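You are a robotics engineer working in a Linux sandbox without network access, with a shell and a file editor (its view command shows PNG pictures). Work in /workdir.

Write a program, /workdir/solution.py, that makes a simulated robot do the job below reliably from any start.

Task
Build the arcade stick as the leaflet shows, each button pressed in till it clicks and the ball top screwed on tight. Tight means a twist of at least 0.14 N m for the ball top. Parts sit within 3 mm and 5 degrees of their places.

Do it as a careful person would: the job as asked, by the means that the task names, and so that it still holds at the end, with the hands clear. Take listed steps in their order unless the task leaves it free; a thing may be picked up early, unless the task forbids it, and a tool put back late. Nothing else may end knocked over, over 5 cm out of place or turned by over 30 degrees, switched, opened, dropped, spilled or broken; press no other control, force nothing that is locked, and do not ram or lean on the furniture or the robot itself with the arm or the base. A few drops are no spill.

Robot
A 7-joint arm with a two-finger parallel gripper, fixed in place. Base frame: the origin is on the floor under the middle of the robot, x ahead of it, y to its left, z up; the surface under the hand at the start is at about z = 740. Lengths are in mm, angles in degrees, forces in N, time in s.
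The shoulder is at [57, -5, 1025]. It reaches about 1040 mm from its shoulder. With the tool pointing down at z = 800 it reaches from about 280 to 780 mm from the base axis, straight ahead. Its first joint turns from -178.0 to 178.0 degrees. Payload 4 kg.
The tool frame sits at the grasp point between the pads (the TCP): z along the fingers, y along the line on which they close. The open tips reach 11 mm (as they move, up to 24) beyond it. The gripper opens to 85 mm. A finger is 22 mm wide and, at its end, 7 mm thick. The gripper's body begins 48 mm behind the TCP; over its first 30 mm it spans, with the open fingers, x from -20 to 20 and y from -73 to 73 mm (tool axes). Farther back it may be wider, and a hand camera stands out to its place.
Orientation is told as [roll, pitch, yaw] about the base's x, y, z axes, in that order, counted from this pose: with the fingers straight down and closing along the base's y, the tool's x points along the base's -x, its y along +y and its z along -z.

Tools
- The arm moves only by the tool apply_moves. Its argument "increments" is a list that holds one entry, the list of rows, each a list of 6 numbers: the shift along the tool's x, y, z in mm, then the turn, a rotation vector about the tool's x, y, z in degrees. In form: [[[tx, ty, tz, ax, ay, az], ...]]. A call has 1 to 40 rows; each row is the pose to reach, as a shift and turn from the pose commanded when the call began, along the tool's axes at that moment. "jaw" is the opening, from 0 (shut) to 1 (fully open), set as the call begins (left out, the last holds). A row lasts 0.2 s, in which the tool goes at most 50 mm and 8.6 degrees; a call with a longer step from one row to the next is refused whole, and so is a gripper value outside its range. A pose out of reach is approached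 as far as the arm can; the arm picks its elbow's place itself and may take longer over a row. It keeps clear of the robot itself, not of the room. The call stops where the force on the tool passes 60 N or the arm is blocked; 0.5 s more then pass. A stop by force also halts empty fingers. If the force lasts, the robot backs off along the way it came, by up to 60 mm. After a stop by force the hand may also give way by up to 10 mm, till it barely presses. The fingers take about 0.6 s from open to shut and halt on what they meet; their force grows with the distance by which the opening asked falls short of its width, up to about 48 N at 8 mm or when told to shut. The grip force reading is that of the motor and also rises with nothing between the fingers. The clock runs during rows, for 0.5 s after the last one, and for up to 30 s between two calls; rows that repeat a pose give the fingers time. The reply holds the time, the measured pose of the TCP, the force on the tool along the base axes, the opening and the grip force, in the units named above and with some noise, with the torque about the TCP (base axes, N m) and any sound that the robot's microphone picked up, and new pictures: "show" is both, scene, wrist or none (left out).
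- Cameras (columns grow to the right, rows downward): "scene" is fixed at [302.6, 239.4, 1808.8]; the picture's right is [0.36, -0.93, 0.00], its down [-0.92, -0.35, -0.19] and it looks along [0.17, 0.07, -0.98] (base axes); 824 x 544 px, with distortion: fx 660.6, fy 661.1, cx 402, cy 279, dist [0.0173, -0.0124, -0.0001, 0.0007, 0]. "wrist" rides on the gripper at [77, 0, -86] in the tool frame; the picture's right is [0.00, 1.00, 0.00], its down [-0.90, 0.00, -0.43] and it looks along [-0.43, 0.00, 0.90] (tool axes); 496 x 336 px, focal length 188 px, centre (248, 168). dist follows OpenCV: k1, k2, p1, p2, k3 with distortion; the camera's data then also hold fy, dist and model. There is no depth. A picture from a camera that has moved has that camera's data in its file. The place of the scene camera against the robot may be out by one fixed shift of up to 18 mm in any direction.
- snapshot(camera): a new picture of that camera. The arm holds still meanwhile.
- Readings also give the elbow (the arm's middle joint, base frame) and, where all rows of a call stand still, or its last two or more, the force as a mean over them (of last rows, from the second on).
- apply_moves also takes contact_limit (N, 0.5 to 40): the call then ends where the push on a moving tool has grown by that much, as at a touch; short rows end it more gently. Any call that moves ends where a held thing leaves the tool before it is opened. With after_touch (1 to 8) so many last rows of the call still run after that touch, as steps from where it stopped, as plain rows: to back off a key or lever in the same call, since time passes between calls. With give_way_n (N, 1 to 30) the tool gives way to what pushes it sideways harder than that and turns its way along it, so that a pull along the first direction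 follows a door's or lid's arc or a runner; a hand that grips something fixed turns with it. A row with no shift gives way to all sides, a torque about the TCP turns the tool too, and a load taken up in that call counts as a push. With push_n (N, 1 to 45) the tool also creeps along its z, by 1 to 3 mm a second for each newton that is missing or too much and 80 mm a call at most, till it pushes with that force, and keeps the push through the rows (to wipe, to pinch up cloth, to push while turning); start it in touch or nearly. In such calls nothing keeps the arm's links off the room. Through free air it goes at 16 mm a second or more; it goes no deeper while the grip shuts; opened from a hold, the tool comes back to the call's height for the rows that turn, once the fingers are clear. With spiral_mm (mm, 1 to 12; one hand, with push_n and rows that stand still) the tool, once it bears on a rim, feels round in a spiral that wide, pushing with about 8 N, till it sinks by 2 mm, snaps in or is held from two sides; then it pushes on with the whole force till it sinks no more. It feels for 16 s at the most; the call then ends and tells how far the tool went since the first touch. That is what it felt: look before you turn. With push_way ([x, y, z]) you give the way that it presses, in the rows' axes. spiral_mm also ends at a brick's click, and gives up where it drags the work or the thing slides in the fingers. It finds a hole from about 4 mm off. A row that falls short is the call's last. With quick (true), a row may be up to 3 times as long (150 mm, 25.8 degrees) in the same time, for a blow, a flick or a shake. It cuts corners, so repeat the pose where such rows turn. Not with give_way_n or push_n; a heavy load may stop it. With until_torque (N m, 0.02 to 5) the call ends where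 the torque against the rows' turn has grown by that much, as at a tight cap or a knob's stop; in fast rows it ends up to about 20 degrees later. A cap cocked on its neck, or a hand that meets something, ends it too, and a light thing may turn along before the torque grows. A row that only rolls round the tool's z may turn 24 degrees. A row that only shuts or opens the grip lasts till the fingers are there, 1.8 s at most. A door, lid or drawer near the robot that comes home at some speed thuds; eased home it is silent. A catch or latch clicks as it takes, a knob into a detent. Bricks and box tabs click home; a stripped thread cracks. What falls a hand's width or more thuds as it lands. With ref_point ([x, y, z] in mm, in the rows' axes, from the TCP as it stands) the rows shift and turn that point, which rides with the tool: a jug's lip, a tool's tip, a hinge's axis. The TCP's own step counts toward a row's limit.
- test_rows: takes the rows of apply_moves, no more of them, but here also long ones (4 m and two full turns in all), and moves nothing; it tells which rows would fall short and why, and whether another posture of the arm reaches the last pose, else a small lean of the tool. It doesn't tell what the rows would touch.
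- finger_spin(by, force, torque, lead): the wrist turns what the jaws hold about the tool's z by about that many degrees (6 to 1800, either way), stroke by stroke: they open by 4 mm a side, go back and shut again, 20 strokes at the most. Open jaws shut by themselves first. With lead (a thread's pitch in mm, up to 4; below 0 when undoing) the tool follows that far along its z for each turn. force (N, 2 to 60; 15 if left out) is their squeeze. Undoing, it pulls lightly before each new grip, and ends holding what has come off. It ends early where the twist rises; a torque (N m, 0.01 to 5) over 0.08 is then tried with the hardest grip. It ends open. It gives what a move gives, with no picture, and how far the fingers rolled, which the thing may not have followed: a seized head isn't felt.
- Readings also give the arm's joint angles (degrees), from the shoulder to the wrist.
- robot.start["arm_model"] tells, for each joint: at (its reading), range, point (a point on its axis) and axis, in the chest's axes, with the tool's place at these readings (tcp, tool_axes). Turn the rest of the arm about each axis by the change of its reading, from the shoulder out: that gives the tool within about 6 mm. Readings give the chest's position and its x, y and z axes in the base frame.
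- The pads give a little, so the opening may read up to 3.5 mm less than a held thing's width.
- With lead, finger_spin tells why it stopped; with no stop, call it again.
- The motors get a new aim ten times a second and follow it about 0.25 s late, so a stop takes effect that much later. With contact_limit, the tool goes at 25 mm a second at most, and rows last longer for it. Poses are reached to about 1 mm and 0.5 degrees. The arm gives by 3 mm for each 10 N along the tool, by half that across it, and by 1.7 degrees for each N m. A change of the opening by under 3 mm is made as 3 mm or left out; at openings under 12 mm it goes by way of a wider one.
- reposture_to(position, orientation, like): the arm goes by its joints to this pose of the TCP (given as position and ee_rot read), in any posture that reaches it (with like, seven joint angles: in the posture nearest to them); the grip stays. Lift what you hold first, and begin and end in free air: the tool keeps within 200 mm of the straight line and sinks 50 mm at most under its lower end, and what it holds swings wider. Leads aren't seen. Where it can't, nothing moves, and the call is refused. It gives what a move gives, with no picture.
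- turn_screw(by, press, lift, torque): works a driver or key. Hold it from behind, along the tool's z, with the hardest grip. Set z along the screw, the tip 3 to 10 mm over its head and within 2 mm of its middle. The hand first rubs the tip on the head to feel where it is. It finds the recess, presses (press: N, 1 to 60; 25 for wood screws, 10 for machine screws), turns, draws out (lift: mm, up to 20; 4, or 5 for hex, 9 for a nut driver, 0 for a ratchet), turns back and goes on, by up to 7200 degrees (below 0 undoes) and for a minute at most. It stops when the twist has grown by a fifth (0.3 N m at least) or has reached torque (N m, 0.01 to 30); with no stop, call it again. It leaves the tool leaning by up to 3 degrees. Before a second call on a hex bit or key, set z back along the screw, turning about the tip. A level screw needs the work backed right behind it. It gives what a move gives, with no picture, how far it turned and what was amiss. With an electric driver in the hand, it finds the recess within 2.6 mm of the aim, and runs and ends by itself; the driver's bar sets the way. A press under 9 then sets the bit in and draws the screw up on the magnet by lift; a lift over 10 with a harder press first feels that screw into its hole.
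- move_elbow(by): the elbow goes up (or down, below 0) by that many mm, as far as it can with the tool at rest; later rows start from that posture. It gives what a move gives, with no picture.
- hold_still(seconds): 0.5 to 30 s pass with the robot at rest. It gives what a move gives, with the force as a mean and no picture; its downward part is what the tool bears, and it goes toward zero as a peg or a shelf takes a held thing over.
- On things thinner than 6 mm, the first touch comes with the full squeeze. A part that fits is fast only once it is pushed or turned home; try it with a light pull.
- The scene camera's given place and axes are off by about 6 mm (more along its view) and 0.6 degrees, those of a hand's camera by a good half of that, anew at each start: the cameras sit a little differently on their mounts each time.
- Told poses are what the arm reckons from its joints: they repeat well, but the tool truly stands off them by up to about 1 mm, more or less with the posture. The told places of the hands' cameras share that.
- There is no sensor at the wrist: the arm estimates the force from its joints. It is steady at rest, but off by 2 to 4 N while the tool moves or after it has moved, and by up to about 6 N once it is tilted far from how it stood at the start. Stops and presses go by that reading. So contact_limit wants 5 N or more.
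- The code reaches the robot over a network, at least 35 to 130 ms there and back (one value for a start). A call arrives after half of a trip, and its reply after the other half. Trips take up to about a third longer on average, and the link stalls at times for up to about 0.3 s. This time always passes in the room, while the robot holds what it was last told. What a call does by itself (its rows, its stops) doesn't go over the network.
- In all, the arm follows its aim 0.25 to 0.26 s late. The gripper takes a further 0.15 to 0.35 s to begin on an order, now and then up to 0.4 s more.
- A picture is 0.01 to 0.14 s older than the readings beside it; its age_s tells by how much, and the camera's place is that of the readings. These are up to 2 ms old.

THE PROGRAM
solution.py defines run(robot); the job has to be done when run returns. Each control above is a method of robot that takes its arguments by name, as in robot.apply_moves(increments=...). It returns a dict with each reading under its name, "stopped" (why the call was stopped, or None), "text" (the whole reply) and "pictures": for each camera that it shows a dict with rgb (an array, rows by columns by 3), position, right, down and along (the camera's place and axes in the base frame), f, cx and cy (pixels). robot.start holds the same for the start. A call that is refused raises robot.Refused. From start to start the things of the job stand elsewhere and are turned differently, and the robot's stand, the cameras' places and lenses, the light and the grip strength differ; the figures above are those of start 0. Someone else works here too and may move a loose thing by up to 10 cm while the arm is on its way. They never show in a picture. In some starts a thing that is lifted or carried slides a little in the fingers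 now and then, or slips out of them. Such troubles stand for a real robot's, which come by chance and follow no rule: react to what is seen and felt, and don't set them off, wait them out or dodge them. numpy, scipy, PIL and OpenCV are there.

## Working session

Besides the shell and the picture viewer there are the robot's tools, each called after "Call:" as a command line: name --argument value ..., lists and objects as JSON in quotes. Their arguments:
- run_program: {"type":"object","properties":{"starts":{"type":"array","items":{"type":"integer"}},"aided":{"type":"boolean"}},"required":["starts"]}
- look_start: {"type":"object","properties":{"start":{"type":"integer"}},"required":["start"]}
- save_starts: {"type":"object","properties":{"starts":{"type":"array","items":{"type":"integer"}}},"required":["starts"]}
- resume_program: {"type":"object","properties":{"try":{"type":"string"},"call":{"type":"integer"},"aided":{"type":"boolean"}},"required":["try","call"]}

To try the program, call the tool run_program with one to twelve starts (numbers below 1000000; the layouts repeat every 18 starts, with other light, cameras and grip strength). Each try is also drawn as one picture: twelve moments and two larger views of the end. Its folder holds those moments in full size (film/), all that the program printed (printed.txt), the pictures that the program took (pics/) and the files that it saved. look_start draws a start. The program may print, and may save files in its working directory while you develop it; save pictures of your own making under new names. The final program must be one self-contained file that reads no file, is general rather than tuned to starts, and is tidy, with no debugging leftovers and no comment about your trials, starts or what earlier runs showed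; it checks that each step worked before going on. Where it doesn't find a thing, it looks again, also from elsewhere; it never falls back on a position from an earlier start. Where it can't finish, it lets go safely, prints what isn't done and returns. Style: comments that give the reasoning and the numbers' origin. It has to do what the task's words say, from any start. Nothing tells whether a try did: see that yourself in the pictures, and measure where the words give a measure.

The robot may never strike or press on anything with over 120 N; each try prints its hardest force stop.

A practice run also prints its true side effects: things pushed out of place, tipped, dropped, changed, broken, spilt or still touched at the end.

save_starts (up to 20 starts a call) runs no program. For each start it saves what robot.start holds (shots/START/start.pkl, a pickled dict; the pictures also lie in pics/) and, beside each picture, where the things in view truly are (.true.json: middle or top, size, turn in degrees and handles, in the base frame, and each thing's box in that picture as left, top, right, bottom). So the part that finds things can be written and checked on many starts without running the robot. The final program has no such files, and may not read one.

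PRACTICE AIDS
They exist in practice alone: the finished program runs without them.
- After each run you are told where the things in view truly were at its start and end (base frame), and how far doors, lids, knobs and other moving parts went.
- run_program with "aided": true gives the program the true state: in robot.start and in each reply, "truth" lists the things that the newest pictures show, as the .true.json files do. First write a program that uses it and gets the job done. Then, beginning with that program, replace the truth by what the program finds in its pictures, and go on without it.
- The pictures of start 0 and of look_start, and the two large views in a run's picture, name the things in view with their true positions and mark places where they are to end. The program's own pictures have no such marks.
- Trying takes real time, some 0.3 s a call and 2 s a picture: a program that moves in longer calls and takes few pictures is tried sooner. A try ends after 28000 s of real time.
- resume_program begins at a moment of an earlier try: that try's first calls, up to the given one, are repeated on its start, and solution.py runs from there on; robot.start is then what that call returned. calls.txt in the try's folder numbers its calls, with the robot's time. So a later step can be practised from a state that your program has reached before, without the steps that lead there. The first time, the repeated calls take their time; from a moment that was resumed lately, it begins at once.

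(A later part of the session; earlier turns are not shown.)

```bash
cd /workdir; wc -l src/*.py dev/tail.py; cat dev/mk.sh; cat src/a_head.py src/b_see.py
```

```text
  149 src/a_head.py
  358 src/b_see.py
  134 src/c_world.py
  155 src/d_arm.py
  563 src/e_job.py
   57 dev/tail.py
 1416 total
#!/bin/sh
cd /workdir; cat src/a_head.py src/b_see.py src/c_world.py src/d_arm.py src/e_job.py > dev/sol.py
cat dev/sol.py "$@" > solution.py
python -c "import ast;ast.parse(open('/workdir/solution.py').read())"
"""Builds the arcade stick as its leaflet shows.

The case is found by its pattern of holes, and a few views of those holes calibrate the hand
camera. The leaflet gives the colour of each big button. Every part is then looked at from close
by, stood up or brought nearer if need be, gripped, lined up with its place by another picture,
put in and made fast. A step that fails is begun again from a fresh look.

Lengths are in mm, angles in degrees and forces in N. A pose is (position, rotation matrix) in the
base frame. Sizes of things were measured from pictures, grip widths and touches.
"""
from dataclasses import dataclass, field
from itertools import combinations, product

import cv2
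import numpy as np
from scipy import ndimage
from scipy.optimize import least_squares, minimize
from scipy.spatial.transform import Rotation

UP = np.array([0.0, 0.0, 1.0])
TABLE_GUESS = 740.0     # from the robot's description; the calibration refines it

# The case, in its own frame: origin in the middle of the panel, the stripe on the -y side.
CASE_HALF = np.array([150.0, 100.0])
CASE_HEIGHT = 52.0
# In the leaflet's order: the three small holes, the back row, the front row.
HOLES = np.array([(25, 72, 0), (63, 72, 0), (101, 72, 0),
                  (-12, 4, 0), (25, 18, 0), (63, 18, 0), (101, 12, 0),
                  (-12, -38, 0), (25, -24, 0), (63, -24, 0), (101, -30, 0)], float)
HOLE_RADII = np.array([11.4] * 3 + [14.3] * 8)
SHAFT = np.array([-92.0, -12.0, 0.0])
STUD_TOP = 36.0         # the threaded end of the shaft, over the panel
SEATED_TOP = 7.0        # the top of a button that has clicked in, over the panel
BALL_SEAT = 44.0        # the middle of the ball over the panel once it is screwed home

# The leaflet is an A3 sheet on a stand. Sheet coordinates: u to the right from the middle of its
# lower edge, v up the sheet.
SHEET_HALF, SHEET_LENGTH, SHEET_LEAN = 210.0, 297.0, 28.0
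PLAN_MIDDLE, PLAN_SCALE = np.array([100.0, 44.5]), 0.343    # its picture "from above"
DARK_PRINTS = ([(49, 10), (152, 10), (152, 79), (49, 79)],
               [(-141, 88), (-43, 69), (-63, 13), (-159, 33)])

# Colours as (log red/green, log blue/green), less the same for the table top. That takes out
# both the brightness and the camera's colour cast.
TINTS = {'red': (1.05, 0.10), 'yellow': (0.10, -1.04), 'green': (-0.86, -0.44),
         'blue': (-0.68, 0.66)}


@dataclass
class Shape:
    """A part as a stack of rings (radius, height), heights counted from where it is gripped."""
    rings: np.ndarray
    bite: float         # how far the fingertips reach past that place
    area: tuple         # the least and most that it shows from any side, in mm2, with slack

    @property
    def width(self):
        return 2 * self.rings[:, 0].max()

    def rest(self, axis):
        """The height of the gripping place when the part rests with its axis this way."""
        slant = np.hypot(axis[0], axis[1])
        return (self.rings[:, 0] * slant - self.rings[:, 1] * axis[2]).max()


def button_shape(barrel, flange, plunger, area):
    return Shape(np.array([(barrel, -19.1), (flange, -1.6), (flange, 1.6), (plunger, 5.4)]), 5, area)


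LATITUDES = np.radians(np.linspace(-70.5, 90, 15))      # the ball has a flat round its thread
SHAPES = {colour: button_shape(14.1, 16.5, 12.0, (450, 1400)) for colour in TINTS}
SHAPES.update(
    white=button_shape(11.1, 13.5, 9.3, (330, 1000)),
    sleeve=Shape(np.array([(6.35, -20.0), (6.35, 6.0)]), 4, (80, 520)),
    washer=Shape(np.array([(18.2, -1.0), (18.2, 1.0)]), 4, (300, 1400)),
    ball=Shape(17.5 * np.c_[np.cos(LATITUDES), np.sin(LATITUDES)], 8, (450, 1400)))
LOOKS = {kind: 'red' if kind == 'ball' else kind for kind in SHAPES}


class Unfinished(Exception):
    """The job can't go on."""


class Mishap(Exception):
    """This attempt went wrong; the step can be begun again."""


# ---------------------------------------------------------------------------- geometry

def turn(vector):
    return Rotation.from_rotvec(vector, degrees=True).as_matrix()


def turn_vector(matrix):
    return Rotation.from_matrix(matrix).as_rotvec(degrees=True)


def spin(angle):
    c, s = np.cos(np.radians(angle)), np.sin(np.radians(angle))
    return np.array([[c, -s, 0], [s, c, 0], [0, 0, 1.0]])


def norm(vector):
    return np.linalg.norm(vector, axis=-1)


def unit(vector):
    return vector / np.maximum(norm(vector), 1e-9)[..., None]


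def angle_between(a, b):
    return np.degrees(np.arctan2(norm(np.cross(a, b)), np.dot(a, b)))


def heading(vector):
    return np.degrees(np.arctan2(vector[1], vector[0]))


def swing(a, b):
    """The shortest turn that takes direction a to direction b."""
    return turn(unit(np.cross(a, b) + [1e-12, 0, 0]) * angle_between(a, b))


def apart(a, b):
    """Distance as seen from above."""
    return norm((a - b)[..., :2])


def circle(count):
    angles = np.linspace(0, 2 * np.pi, count, endpoint=False)
    return np.c_[np.cos(angles), np.sin(angles), np.zeros(count)]


def place(frame, points):
    """Points of a level frame (x, y, z, yaw) in the base frame."""
    return np.asarray(points, float) @ spin(frame[3]).T + frame[:3]


def local(frame, points):
    return (np.asarray(points, float) - frame[:3]) @ spin(frame[3])


def on_sheet(leaflet, uv):
    """Sheet coordinates in the base frame. The leaflet's own x points away from its reader."""
    u, v = np.moveaxis(np.asarray(uv, float), -1, 0)
    lean = np.radians(SHEET_LEAN)
    return place(leaflet, np.stack([v * np.sin(lean), -u, v * np.cos(lean)], -1))


# ---------------------------------------------------------------------------- seeing

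class View:
    """A picture with its camera. The mount is the camera's error: a shift and a turn."""

    def __init__(self, picture, mount=np.zeros(6)):
        self.rgb = picture['rgb'].astype(np.float32)
        self.size = np.array(self.rgb.shape[1::-1])
        left, _, right = np.linalg.svd(np.array([picture[k] for k in ('right', 'down', 'along')]).T)
        self.told = np.array(picture['position'], float), left @ right
        self.focal = np.array([picture['f'], picture.get('fy', picture['f'])])
        self.centre = np.array([picture['cx'], picture['cy']]) - 0.5
        self.barrel = picture.get('dist', [0.0])[0]
        self.remount(mount)
        log = np.log(cv2.GaussianBlur(self.rgb, (0, 0), 0.7) + 4)
        self.tone = np.dstack([log[..., 0] - log[..., 1], log[..., 2] - log[..., 1], log[..., 1]])

    def remount(self, mount):
        origin, axes = self.told
        self.origin, self.axes = origin + axes @ mount[:3], axes @ turn(mount[3:6])

    def pixel(self, points):
        q = (points - self.origin) @ self.axes
        n = q[..., :2] / np.maximum(q[..., 2:], 1e-3)
        return n * (1 + self.barrel * np.minimum(norm(n), 1)[..., None] ** 2) * self.focal + self.centre

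    def ray(self, pixels):
        n = (np.asarray(pixels, float) - self.centre) / self.focal
        n = n / (1 + self.barrel * norm(n)[..., None] ** 2)
        return unit(np.concatenate([n, np.ones_like(n[..., :1])], -1) @ self.axes.T)

    def on_plane(self, pixels, z):
        ray = self.ray(pixels)
        return self.origin + ray * (z - self.origin[2]) / np.minimum(ray[..., 2:], -1e-3)

    def shows(self, pixels):
        return ((pixels > 2) & (pixels < self.size - 3)).all(-1)

    def sample(self, image, points):
        """The image at a 2-D array of base-frame points; NaN outside the picture."""
        return cv2.remap(image, self.pixel(points).astype(np.float32), None, cv2.INTER_LINEAR,
                         borderValue=(np.nan,) * 3)

    def balance(self, tint):
        """Counts colour and brightness from those of the table top."""
        self.tone[..., :2] -= tint
        table = (abs(self.tone[..., :2]) < 0.03).all(-1) & (self.rgb[..., 1] > 70)
        self.tone[..., 2] -= np.median(self.tone[table, 2]) if table.sum() > 500 else np.log(170)
        return self


def table_tint(views, case):
    """The commonest colour on the table round the case, as this camera shows it."""
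    spots = np.stack([radius * circle(200) for radius in range(190, 420, 8)])
    spots = place(case, spots - CASE_HEIGHT * UP)
    tone = np.concatenate([view.sample(view.tone, spots).reshape(-1, 3) for view in views])
    tone = tone[tone[:, 2] > np.log(75)]
    # The top is beige under any lamp, which rules out the bluish panel.
    counts, a, b = np.histogram2d(tone[:, 0], tone[:, 1],
                                  [np.arange(-0.1, 0.2, 0.005), np.arange(-0.3, 0.04, 0.005)])
    i, j = np.unravel_index(ndimage.gaussian_filter(counts, 2).argmax(), counts.shape)
    return np.array([a[i], b[j]]) + 0.0025


def likeness(view, look):
    """An image that is above 0 where the picture shows this kind of surface.

    Each bound lies about half-way to the colour next to it, so that 0 falls on the outline.
    """
    a, b, light = np.moveaxis(view.tone, -1, 0)
    if look in TINTS:
        tint = np.array(TINTS[look]) / norm(TINTS[look]) ** 2
        along, across = a * tint[0] + b * tint[1], abs(a * tint[1] - b * tint[0])
        bounds = [along - 0.38, 0.5 * along - across, light + 2.3]
    elif look == 'white':       # (-0.04, 0.11): bluer than the table, less so than the panel
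        burnt_out = (view.rgb.min(-1) - 246) / 200
        return np.maximum(np.min([b - 0.055, 0.165 - b, a + 0.085, 0.03 - a, light + 0.5], 0), burnt_out)
    elif look == 'washer':      # black, but with a sheen that can be as light as the table
        black = np.minimum(-0.9 - light, 0.35 - np.hypot(a, b)) / 4
        return np.maximum(np.min([b - 0.04, 0.03 - a, a + 0.2, 0.35 - light], 0), black)
    elif look == 'sleeve':      # black and narrow: judged against what lies round it
        round_it = cv2.morphologyEx(light, cv2.MORPH_CLOSE, np.ones((25, 25), np.uint8))
        bounds = [round_it - light - 0.6, 0.3 - np.hypot(a, b), 4 * (b - a + 0.16)]
    elif look == 'wood':        # (0.09, -0.10)
        bounds = [a - b - 0.1, 0.4 - a + b, a - 0.03, light + 0.7]
    elif look == 'panel':       # (-0.10, 0.20)
        bounds = [b - a - 0.2, 0.5 - b + a, light + 0.8]
    else:                       # the table, shadows included
        bounds = [0.045 - abs(a), 0.055 - abs(b), light + 0.8]
    return np.min(bounds, 0)


def patches(mask, least):
    """The pixels (column, row) of each connected patch of at least so many."""
    _, labels, stats, _ = cv2.connectedComponentsWithStats(mask.astype(np.uint8), connectivity=4)
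    for label, (x, y, w, h, area) in enumerate(stats):
        if label and area >= least:
            yield np.argwhere(labels[y:y + h, x:x + w] == label)[:, ::-1] + (x, y)


def find_case(view, z):
    """The rough frame of the case from its holes, empty or with buttons in them, or None."""
    light = view.tone[..., 2]
    masks = [light < cv2.morphologyEx(light, cv2.MORPH_CLOSE, np.ones((45, 45), np.uint8)) - 0.75]
    masks[0] &= norm(view.tone[..., :2]) < 0.7
    masks += [likeness(view, colour) > 0.15 for colour in TINTS]
    spots = []
    for pixels in (p for mask in masks for p in patches(mask, 25) if len(p) < 2500):
        points = view.on_plane(pixels, z)[:, :2]
        least, most = 4 * np.sqrt(abs(np.linalg.eigvalsh(np.cov(points.T))))
        if least > 14 and most < 42:
            spots.append(points.mean(0) @ [1, 1j])
    # As complex numbers, two spots taken for two holes give the turn by one division.
    spots, holes = np.array(spots), HOLES[:, :2] @ [1, 1j]
    best, gaps = 6.3, None      # most of the eleven holes have to agree
    for p, q, (i, j) in product(spots, spots, ((3, 6), (7, 10), (0, 2), (4, 6), (8, 10), (0, 8), (2, 10))):
        factor = (q - p) / (holes[j] - holes[i])
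        if abs(abs(factor) - 1) < 0.07:
            gap = abs((p + factor * (holes - holes[i]))[:, None] - spots)
            score = np.maximum(1 - (gap.min(1) / 6) ** 2, 0).sum()
            if score > best:
                best, gaps = score, gap
    if gaps is None:
        return None
    met = gaps.min(1) < 6
    holes, spots = holes[met], spots[gaps.argmin(1)[met]]
    factor = np.exp(1j * np.angle(np.vdot(holes - holes.mean(), spots - spots.mean())))
    middle = spots.mean() - factor * holes.mean()
    return np.array([middle.real, middle.imag, z, np.degrees(np.angle(factor))])


def panel_marks(empty):
    """Points on the edges of the empty holes and the print, with normals from dark to light."""
    points = [HOLES[i] + HOLE_RADII[i] * circle(24) for i in empty]
    normals = [circle(24) for _ in empty]
    corners = np.array([(29.0, -3.9, 0), (37.4, 0, 0), (29.0, 3.9, 0)])     # an arrow by the shaft
    sides = np.roll(corners, -1, 0) - corners
    for angle, share in product(range(0, 360, 45), (0.4, 0.6)):
        points.append((corners + share * sides) @ spin(angle).T + SHAFT - (0.3, 0.3, 0))
        normals.append(unit(np.cross(sides, UP)) @ spin(angle).T)
    points.append([(x, -74.3, 0) for x in range(-140, 141, 10)])            # the stripe's upper edge
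    normals.append([(0, 1, 0)] * 29)
    return np.concatenate(points), np.concatenate(normals)


def find_edges(view, points, normals, span):
    """Where the picture gets lighter along each normal: pixels, their normals, and which hold."""
    pixels = view.pixel(points)
    along = unit(view.pixel(points + 0.1 * np.cross(UP, normals)) - pixels)
    across = np.c_[along[:, 1], -along[:, 0]]
    across *= np.sign(((view.pixel(points + 0.1 * normals) - pixels) * across).sum(1))[:, None]
    steps = np.arange(-span, span + 0.1, 0.25)
    lines = (pixels[:, None] + steps[:, None] * across[:, None]).astype(np.float32)
    # Blue is the channel in which the orange stripe is as dark as the holes.
    profiles = cv2.remap(view.rgb[..., 2], lines, None, cv2.INTER_CUBIC, borderMode=cv2.BORDER_REPLICATE)
    slopes = 4 * ndimage.gaussian_filter1d(profiles, 2, axis=1, order=1, mode='nearest')
    peak = slopes[:, 1:-1].argmax(1) + 1
    before, top, after = (slopes[np.arange(len(peak)), peak + k] for k in (-1, 0, 1))
    between = 0.5 * (before - after) / np.minimum(before - 2 * top + after, -1e-6)
    return pixels + (steps[peak] + between / 4)[:, None] * across, across, (top > 8) & (abs(between) < 0.6)


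def over_fingers(view, pixels, holding):
    """Which pixels of a hand picture neither the fingers nor a held part can cover."""
    beside = abs(pixels[:, 0] - view.centre[0]) > 32
    return view.shows(pixels) & (pixels[:, 1] < np.where(beside | (not holding), 186, 165))


def calibrate(views, cases):
    """The hand camera's mount and the case's frame, from the holes in differently turned views."""
    points, normals = panel_marks(range(len(HOLES)))
    points, normals = points[:24 * len(HOLES)], normals[:24 * len(HOLES)]
    guess = np.r_[np.zeros(6), cases[0], 0.0]       # the last number: how much blur widens a hole

    def misses(x):
        # The given error of the mount keeps what the views can't tell from drifting.
        found = [x[:3] / 6, x[3:6] / 0.6, [(x[8] - cases[0][2]) / 5]]
        for view, (pixels, across, good) in zip(views, edges):
            view.remount(x[:6])
            model = view.pixel(place(x[6:10], points + x[10] * normals))
            found.append(((model - pixels) * across).sum(1)[good])
        return np.concatenate(found)

    frames = cases
    for span in (4, 3, 2, 2):
        edges = []
        for view, frame in zip(views, frames):
            view.remount(guess[:6])
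            rims = place(frame, points)
            pixels, across, good = find_edges(view, rims, normals @ spin(frame[3]).T, span)
            edges.append((pixels, across, good & over_fingers(view, view.pixel(rims), False)))
        guess = least_squares(misses, guess, loss='soft_l1', f_scale=0.3).x
        frames = [guess[6:10]] * len(views)
    return guess[:6], guess[6:10], np.median(abs(misses(guess)))


def track_case(view, case, empty, spot, holding):
    """The frame of the case, refined by the marks near a spot on it; None if they don't fit."""
    points, normals = panel_marks(empty)
    weights = 60 / (60 + apart(points, spot))
    shift = np.zeros(3)

    def frame(x):
        yaw = case[3] + x[2]
        return np.r_[place(case, spot) + (x[0], x[1], 0) - spin(yaw) @ spot, yaw]

    def misses(x):
        return ((view.pixel(place(frame(x), points)) - pixels) * across).sum(1)

    for span in (5, 3, 2):
        marks = place(frame(shift), points)
        seen = over_fingers(view, view.pixel(marks), holding)
        pixels, across, good = find_edges(view, marks, normals @ spin(frame(shift)[3]).T, span)
        good &= seen
        shift = least_squares(lambda x: np.r_[(misses(x) * weights)[good], x / (10, 10, 2)], shift,
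                              loss='cauchy', f_scale=0.1 * span).x
    fitting = good & (abs(misses(shift)) < 0.8)
    near = seen & (apart(points, spot) < 40)
    # The marks at the spot itself have to fit, not only the like ones beside it.
    if fitting[near].sum() < max(10, 0.55 * near.sum()) or fitting.sum() < 0.55 * seen.sum():
        return None
    return frame(shift)


def sheet_template():
    """Sheet coordinates over the leaflet's lowest row of pictures, and 1 where that is dark."""
    grid = np.dstack(np.meshgrid(np.arange(-200, 201, 4.0), np.arange(2, 95, 4.0)))
    depth = [[max(cv2.pointPolygonTest(np.float32(shape), tuple(p), True) for shape in DARK_PRINTS)
              for p in row] for row in grid]
    return grid, np.clip(0.5 + np.float32(depth) / 4, 0, 1)


def find_leaflet(view, case, guess=None):
    """The leaflet's frame and how well it fits (up to 1), by its two dark pictures."""
    grid, dark = sheet_template()
    shade = cv2.GaussianBlur(-view.rgb.min(-1), (0, 0), 0.7)
    if guess is None:
        # It stands on the table behind the case, facing the robot more or less.
        best = -1
        strip = np.dstack(np.meshgrid(np.arange(-600, 601, 4.0), grid[:, 0, 1]))
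        for yaw, behind in product(azimuth(case) + np.arange(-48, 49, 4), range(90, 500, 8)):
            frame = np.r_[place(np.r_[case[:3], yaw], (behind, 0, -CASE_HEIGHT)), yaw]
            seen = np.nan_to_num(view.sample(shade, on_sheet(frame, strip)), nan=-128)
            scores = cv2.matchTemplate(seen, dark, cv2.TM_CCOEFF_NORMED)[0]
            if scores.max() > best:
                best, guess = scores.max(), np.r_[on_sheet(frame, (4 * scores.argmax() - 400, 0)), yaw]

    def misfit(x):
        seen = view.sample(shade, on_sheet(guess + (x[0], x[1], 0, x[2] / 3), grid))
        shown = np.isfinite(seen)
        return -np.corrcoef(seen[shown], dark[shown])[0, 1] if dark[shown].sum() > 300 else 1.0

    fit = minimize(misfit, np.zeros(3), method='Nelder-Mead',
                   options={'initial_simplex': np.r_[np.zeros((1, 3)), 8 * np.eye(3)], 'xatol': 0.1})
    return guess + (fit.x[0], fit.x[1], 0, fit.x[2] / 3), -fit.fun


def read_colours(view, leaflet):
    """The colours of the eight big buttons in the picture "from above"; None if unclear."""
    dots = PLAN_MIDDLE + PLAN_SCALE * HOLES[3:, None, :2] + 2 * circle(8)[:, :2]
    scores = [np.median(view.sample(likeness(view, colour), on_sheet(leaflet, dots)), 1) for colour in TINTS]
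    colours = [list(TINTS)[i] for i in np.argmax(scores, 0)]
    clear = np.max(scores, 0).min() > -0.1 and all(colours.count(colour) == 2 for colour in TINTS)
    return colours if clear else None


@dataclass(eq=False)
class Part:
    """A loose part. Its place is that of the spot where it is gripped."""
    look: str
    at: np.ndarray
    floor: float                    # the height of what it rests on
    outlines: list                  # (camera place, rays along its outline) for each view
    kind: str = None                # known once its shape has been fitted
    axis: np.ndarray = field(default_factory=UP.copy)

    @property
    def shape(self):
        return SHAPES[self.kind or self.look]

    @property
    def seen_from(self):
        return norm(self.outlines[-1][0] - self.at)


def trace(view, image, pixels):
    """Rays along the outline of a patch, to a quarter of a pixel."""
    low, high = np.maximum(pixels.min(0) - 3, 0), pixels.max(0) + 4
    piece = image[low[1]:high[1], low[0]:high[0]].astype(np.float32)
    own = np.zeros(piece.shape, bool)
    own[tuple((pixels - low).T[::-1])] = True
    piece = np.where(own, abs(piece), -abs(piece))
    fine = np.argwhere(cv2.resize(piece, None, fx=4, fy=4) > 0)[:, ::-1]
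    return view.ray(low + (cv2.convexHull(fine.astype(np.int32))[:, 0] - 1.5) / 4)


def outline_misses(part, shape, at, axis, widening):
    """How far the shape's outline passes the seen ones, in 32 directions for each view."""
    rims = shape.rings[:, :1, None] * circle(36) + shape.rings[:, 1:, None] * UP
    points = rims.reshape(-1, 3) @ swing(UP, axis).T + at
    found = []
    for origin, rays in part.outlines:
        frame = swing(UP, unit(rays.mean(0)))
        reach = [(q[:, :2] / q[:, 2:] @ circle(32)[:, :2].T).max(0)
                 for q in ((points - origin) @ frame, rays @ frame)]
        found.append((reach[0] - reach[1]) * norm(at - origin) + widening)
    return np.concatenate(found)


def fit_part(part):
    """Sets the part's kind, place and axis to those that explain its outlines best.

    Returns the misfit in mm and by how much the next best explanation is worse.
    """
    fits = []
    for kind in (k for k in SHAPES if LOOKS[k] == part.look):
        shape = SHAPES[kind]
        tilts = {'ball': [0], 'washer': [0], 'sleeve': [0, 90]}.get(kind, [0, 84, 180])
        for tilt in tilts:
            def pose(x):
                axis = spin(x[3]) @ turn((0, tilt, 0)) @ UP
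                return np.array([x[0], x[1], part.floor + shape.rest(axis)]), axis

            def misses(x):
                return np.r_[outline_misses(part, shape, *pose(x), x[2]), 3 * x[2]]

            fit = min((least_squares(misses, [*part.at[:2], 0, way], loss='soft_l1', f_scale=0.4, max_nfev=25)
                       for way in (range(0, 360, 90) if tilt % 180 else [0])), key=lambda f: f.cost)
            # Parts mostly stand; lying ones have one more freedom, which flatters them.
            fits.append((np.sqrt(2 * fit.cost / len(fit.fun)) + 0.1 * (tilt > 0), kind, *pose(fit.x)))
    fits.sort(key=lambda f: f[0])
    misfit, part.kind, part.at, part.axis = fits[0]
    return misfit, fits[1][0] - misfit if len(fits) > 1 else np.inf


def refit_place(part):
    """Sets the place of a part whose kind and axis are known by its outline."""
    def misses(x):
        return np.r_[outline_misses(part, part.shape, np.r_[x[:2], part.at[2]], part.axis, x[2]), 3 * x[2]]

    part.at = np.r_[least_squares(misses, [*part.at[:2], 0], loss='soft_l1', f_scale=0.4).x[:2], part.at[2]]


def find_thread(view, ball):
    """The direction from the ball's middle to its threaded hole and how clearly it shows."""
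    red = cv2.GaussianBlur(view.rgb[..., 0], (0, 0), 0.8)
    size = norm(view.pixel(ball + 6 * view.axes[:, 0]) - view.pixel(ball))     # the hole is 6 mm wide
    disc = cv2.getStructuringElement(cv2.MORPH_ELLIPSE, (2 * int(size) + 1,) * 2)
    darkness = 1 - red / cv2.morphologyEx(red, cv2.MORPH_CLOSE, disc)
    facing = unit(view.origin - ball)
    slants = np.radians(np.arange(0, 72, 2))[:, None, None]
    ways = (np.sin(slants) * circle(120) + np.cos(slants) * UP) @ swing(UP, facing).T
    seen = np.nan_to_num(view.sample(darkness, ball + 16.5 * ways))
    weights = np.maximum(seen - 0.6 * seen.max(), 0) * np.sin(slants[..., 0] + 0.02)
    way = unit((ways * weights[..., None]).sum((0, 1)))
    return way, seen.max()
```

```bash
cd /workdir; cat src/c_world.py src/d_arm.py
```

```text
# ---------------------------------------------------------------------------- the table

def box_distance(points, half):
    """Distance to a box that has its top at the origin and goes down without end."""
    beyond = np.concatenate([abs(points[..., :2]) - half, points[..., 2:]], -1)
    return norm(np.maximum(beyond, 0)) + np.minimum(beyond.max(-1), 0)


class World:
    """What has been seen on the table so far."""
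    CELLS = np.dstack([*np.mgrid[-900:1100:10, -1000:1000:10], np.zeros((200, 200))])

    def __init__(self, case):
        self.case = case
        self.table = case[2] - CASE_HEIGHT
        self.leaflet = None
        self.block = None       # the wooden block on whose middle peg the washer lies
        self.parts = []
        self.filled = {}        # hole -> kind of the button in it
        self.wanted = set(LOOKS.values())
        self.dropped = set(TINTS)       # the looks that are also sought on the panel
        self.bare = np.zeros(self.CELLS.shape[:2], bool)     # cells seen to be table top

    @property
    def empty(self):
        return [hole for hole in range(len(HOLES)) if hole not in self.filled]

    def leaflet_distance(self, points):
        if self.leaflet is None:
            return np.full(points.shape[:-1], np.inf)
        x, y, z = np.moveaxis(local(self.leaflet, points), -1, 0)
        c, s = np.cos(np.radians(SHEET_LEAN)), np.sin(np.radians(SHEET_LEAN))
        # The stand is about 200 deep; 8 mm are kept for the error of the fit.
        return np.max([z * s - x * c, abs(y) - SHEET_HALF, z - SHEET_LENGTH * c, x - 200], 0) - 8

    def clearance(self, points, ignoring=None):
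        """The least distance from the points to anything that stands on the table, or to it."""
        gaps = [points[:, 2] - self.table, self.leaflet_distance(points),
                box_distance(local(self.case, points), CASE_HALF)]
        posts = [(*place(self.case, SHAFT + STUD_TOP * UP), 7)]
        posts += [(*place(self.case, HOLES[i] + SEATED_TOP * UP), HOLE_RADII[i]) for i in self.filled]
        posts += [(*part.at[:2], part.at[2] + part.shape.rest(-part.axis), part.shape.width / 2 + 2)
                  for part in self.parts if part is not ignoring]
        if self.block is not None:
            gaps.append(box_distance(local(self.block, points), (90, 30)))
            posts += [(*place(self.block, (x, 0, 13)), 5) for x in (-60, 60)]
        posts = np.array(posts)
        low = points[points[:, 2] < posts[:, 2].max() + 40, None]
        if len(low):
            beside, above = apart(low, posts[:, :3]) - posts[:, 3], low[..., 2] - posts[:, 2]
            gaps.append(np.where((beside > 0) & (above > 0), np.hypot(beside, above), np.maximum(beside, above)))
        return min(gap.min() for gap in gaps)

    def sightings(self, view, opening):
        """The loose parts in a picture. The opening is None for the scene camera."""
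        grounds = {look: likeness(view, look) > 0 for look in ('table', 'wood', 'panel')}
        for look in sorted(self.wanted):
            image, shape = likeness(view, look), SHAPES[look]
            mask = ndimage.binary_opening(image > 0, np.ones((3, 3)))
            for pixels in patches(mask, 15):
                if len(pixels) > 8000 or not view.shows(pixels).all():
                    continue
                if opening is not None:     # a patch that may be, or touch, a finger
                    aside = abs(pixels[:, 0] - view.centre[0]) > 1.39 * (opening / 2 - 2)
                    if (aside & (pixels[:, 1] > 184)).any():
                        continue
                middle = pixels.mean(0)
                rim = cv2.convexHull(pixels.astype(np.int32))[:, 0] - middle
                ways = circle(24)[:, :2]
                ring = ways * ((rim @ ways.T).max(0) + 3)[:, None] + middle
                ring = tuple(np.clip(ring.round().astype(int), 0, view.size - 1).T[::-1])
                share = {ground: where[ring].mean() for ground, where in grounds.items()}
                hollow = not mask[tuple(middle.round().astype(int)[::-1])]
                on_panel = local(self.case, view.on_plane(middle, self.case[2] + 4))
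                if (abs(on_panel[:2]) < CASE_HALF).all():
                    if look not in self.dropped:
                        continue
                    floor, ground = self.case[2], share['panel']
                    fixed = [HOLES[i] for i in self.filled]
                    if look in ('sleeve', 'washer'):
                        fixed = [*HOLES, SHAFT]
                    if fixed and apart(np.array(fixed), on_panel).min() < 15:
                        continue
                elif look == 'washer' and share['wood'] > 0.3:      # the peg holds it 21 mm up
                    floor, ground, hollow = self.table + 21, 1, True
                else:
                    floor, ground = self.table, share['table'] + min(share['wood'], 0.25)
                # The middle of a standing part's outline is about half its height up.
                at = view.on_plane(middle, floor + np.ptp(shape.rings[:, 1]) / 2)
                reach = norm(at - view.origin)
                area = len(pixels) * (reach / view.focal[0]) ** 2 * (view.ray(middle) @ view.axes[:, 2]) ** 3
                if look == 'sleeve':        # shadows and seams are thinner and less black
                    stout = 4 * np.sqrt(np.linalg.eigvalsh(np.cov(pixels.T))[0]) * reach / view.focal[0]
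                    if stout < 10 or np.percentile(view.tone[pixels[:, 1], pixels[:, 0], 2], 20) > -1.0:
                        continue
                sight = np.linspace(view.origin, at, 60)
                if (ground > 0.45 and shape.area[0] < area < shape.area[1]
                        and (look in TINTS or hollow == (look == 'washer'))
                        and 230 < apart(at, SHOULDER) < 980 and apart(at, self.case[:3]) < 700
                        and self.leaflet_distance(sight).min() > -8):
                    at[2] = floor + shape.rest(UP)
                    yield Part(look, at, floor, [(view.origin, trace(view, image, pixels))])

    def note(self, view, opening=None):
        """Adds what a picture shows, and returns the parts that it shows."""
        cells = self.CELLS + self.table * UP
        self.bare |= view.sample(likeness(view, 'table'), cells) > 0
        for pixels in patches(likeness(view, 'wood') > 0, 400):
            middle, sides, yaw = cv2.minAreaRect(np.float32(view.on_plane(pixels, self.table + 12)[:, :2]))
            if abs(max(sides) - 183) < 15 and abs(min(sides) - 63) < 15:
                self.block = np.array([*middle, self.table + 12, yaw + 90 * (sides[1] > sides[0])])
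        seen = list(self.sightings(view, opening))
        for part in seen:
            known = [old for old in self.parts if apart(old.at, part.at) < 22]
            # Of two sightings of one part, the nearer one is kept.
            if not any(old.look == part.look and old.seen_from < part.seen_from for old in known):
                self.parts = [old for old in self.parts if old not in known] + [part]
        return seen

    def clear_spots(self, part):
        """Places for setting a part down, well inside the table and the arm's reach, best first."""
        inside = 10 * ndimage.distance_transform_edt(ndimage.binary_fill_holes(self.bare))
        cells = self.CELLS[(inside > 65) & (abs(apart(self.CELLS, SHOULDER) - 530) < 120)][::3]
        cells = cells + self.table * UP
        others = np.array([p.at for p in self.parts if p is not part] + [place(self.case, SHAFT)])
        room = [apart(cells[:, None], others).min(1) - 18, self.leaflet_distance(cells) - 30,
                box_distance(local(self.case, cells + CASE_HEIGHT * UP), CASE_HALF) - 20]
        if self.block is not None:
            room.append(box_distance(local(self.block, cells), (90, 30)))
        score = np.minimum(np.min(room, 0), 90) - 0.06 * apart(cells, part.at) \
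            - 0.1 * abs(apart(cells, SHOULDER) - 530)
        return cells[np.argsort(-score)]


# ---------------------------------------------------------------------------- the arm

# Link lengths from robot.start["arm_model"]; the shoulder lies on the first joint's axis.
SHOULDER = np.array([60.0, 0.0, 1025.0])
UPPER_ARM, FOREARM, HAND = 420.8, 314.3, 309.5
POINTING_DOWN = np.diag([-1.0, 1.0, -1.0])
FULL_OPENING = 85.0
HALF_FINGER = 11.0


def azimuth(point):
    return heading(point[:2] - SHOULDER[:2])


def tool_axes(point, twist=0.0, lean=0.0):
    """Fingers down, the camera outward turned by the twist, the tips leaning toward the camera."""
    return spin(azimuth(point) + 180 + twist) @ POINTING_DOWN @ turn((0, lean, 0))


def fingertip(opening):
    """How far the tips reach past the TCP: they swing on links 57.5 mm long."""
    return np.sqrt(57.5 ** 2 - (opening / 2 - 5.5) ** 2) - 32.1


def hand_points(opening):
    """Points that fill out the hand, in the tool frame."""
    half, tip = opening / 2, fingertip(opening)
    boxes = [((-11, 11), (half, half + 7), (tip - 16, tip), 8),             # a fingertip
             ((-11, 11), (half, half + 12), (tip - 36, tip - 24), 8),
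             ((-20, 20), (half, half + 14), (tip - 50, tip - 40), 14),      # its links
             ((-13, 13), (half + 14, half + 32), (tip - 58, tip - 46), 14),
             ((-20, 20), (0, min(half + 45, 73)), (-78, -50), 15),          # the body
             ((-58, 40), (0, 30), (-125, -75), 20),
             ((62, 102), (0, 16), (-118, -80), 16),                         # the camera
             ((-46, 70), (0, 47), (-200, -140), 30),                        # the wrist
             ((-46, 46), (0, 46), (-330, -230), 46)]
    points = np.array([p for *sides, step in boxes for p in product(
        *(np.linspace(a, b, int(np.ceil((b - a) / step)) + 1) for a, b in sides))])
    return np.r_[points, points * (1, -1, 1)]


def strain(pose):
    """How awkward a pose is with the elbow up: 0 at best, infinite where it can't be held."""
    at, axes = pose
    wrist = at - HAND * axes[:, 2] - SHOULDER
    reach = norm(wrist)
    if not 262 < reach < 726:       # the elbow's stop, and 9 mm short of a straight arm
        return np.inf
    slope = np.arccos(wrist[2] / reach) + np.arccos((reach ** 2 + FOREARM ** 2 - UPPER_ARM ** 2) / (2 * reach * FOREARM))
    forearm = np.sin(slope) * unit(wrist * (1, 1, 0)) + np.cos(slope) * UP
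    bend = angle_between(forearm, axes[:, 2])
    roll = angle_between(np.cross(axes[:, 2], forearm), axes[:, 1])
    # Joint 6 ends at 117 degrees and joint 7 at 175; a straight wrist makes joints 5 and 7 whirl.
    if not 22 < bend < 112 or roll > 145:
        return np.inf
    return (roll / 110) ** 2 + (max(reach - 705, 0) / 12) ** 2


def posture(pose):
    """A pose as six numbers between which the arm can move without winding up its wrist."""
    at, axes = pose
    turned = spin(-azimuth(at) - 180) @ axes @ POINTING_DOWN
    lean = swing(UP, turned[:, 2])
    return np.r_[at, heading((lean.T @ turned)[:, 0]), turn_vector(lean)[:2]]


def route(start, goal, stride):
    """Poses along the straight line to the goal, each within one row of the one before."""
    first, last = posture(start), posture(goal)
    count = max(1, int(np.ceil(norm(goal[0] - start[0]) / stride)))
    while True:
        poses = [(x[:3], spin(azimuth(x) + 180) @ turn((*x[4:], 0)) @ spin(x[3]) @ POINTING_DOWN)
                 for x in np.linspace(first, last, count + 1)]
        widest = max(norm(turn_vector(a[1].T @ b[1])) for a, b in zip(poses, poses[1:]))
        if widest < 8.3:            # a row may turn by 8.6 degrees
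            return poses[1:]
        count = max(count + 1, int(count * widest / 8.3))


class Arm:
    """The robot's calls, in terms of poses in the base frame."""

    def __init__(self, robot):
        self.robot = robot
        self.grip = None        # the opening at which the fingers hold a part
        self.clicked = False
        self.take(robot.start)

    @property
    def pose(self):
        return self.at, self.axes

    def take(self, reply):
        self.reply = reply
        self.at = np.array(reply['position'], float)
        self.axes = Rotation.from_euler('xyz', reply['ee_rot'], degrees=True).as_matrix() @ POINTING_DOWN
        self.opening = reply['gripper_width']
        self.clicked |= any(word in str(reply.get('heard')) for word in ('snap', 'click'))
        if self.grip is not None and self.opening < self.grip - 7:
            self.grip = None
            raise Mishap('the part slipped out of the fingers')
        return reply

    def follow(self, poses, opening=None, show=None, **options):
        """Runs through the poses. Returns whether a touch, where one was asked for, ended it."""
        if opening is not None:
            options['jaw'] = float(min(opening / FULL_OPENING, 1))
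        shift, slew = np.zeros(3), np.eye(3)
        while poses:
            # Twenty rows turn by less than half a circle, so their rotation vectors stay in line.
            batch, poses = poses[:20], poses[20:]
            rows = [np.r_[(at - self.at) @ self.axes, turn_vector(self.axes.T @ axes)] for at, axes in batch]
            rows[0] = rows[0] / max(1, norm(rows[0][:3]) / 49, norm(rows[0][3:]) / 8.5)
            if show and not poses:
                options['show'] = show
            self.take(self.robot.apply_moves(increments=[np.array(rows).tolist()], **options))
            if self.reply['stopped']:
                if 'contact_limit' in options or 'push_n' in options:
                    return True
                raise Mishap(f'the arm was stopped: {self.reply["stopped"]}')
        return False

    def go(self, pose, stride=35, **options):
        return self.follow(route(self.pose, pose, stride), **options)

    def rise(self, by):
        self.go((self.at + by * UP, self.axes), 20)

    def stay(self, rows, **options):
        return self.follow([self.pose] * rows, **options)

    def settle(self, pose, **options):
        """Goes to a pose in free air, and once more by what the joints fell short."""
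        self.go(pose, 15, **options)
        if norm(pose[0] - self.at) > 0.45:
            self.go(pose, 15)

    def feel(self, pose, limit=7):
        """Goes slowly toward a pose; returns whether it met something on the way."""
        return self.go(pose, 3, contact_limit=limit)

    def push(self, force, **options):
        self.stay(4, push_n=force, push_way=(-UP @ self.axes).tolist(), **options)

    def open(self, opening):
        self.grip = None
        self.stay(4, opening=opening)

    def reposture(self, point):
        """Brings the elbow up and the wrist to the middle of its range, as strain() assumes."""
        angle = float(azimuth(point))
        self.take(self.robot.reposture_to(position=point.tolist(), orientation=[0, 0, angle - 180],
                                          like=[angle, 30, 0, 80, 0, 70, 0]))
```

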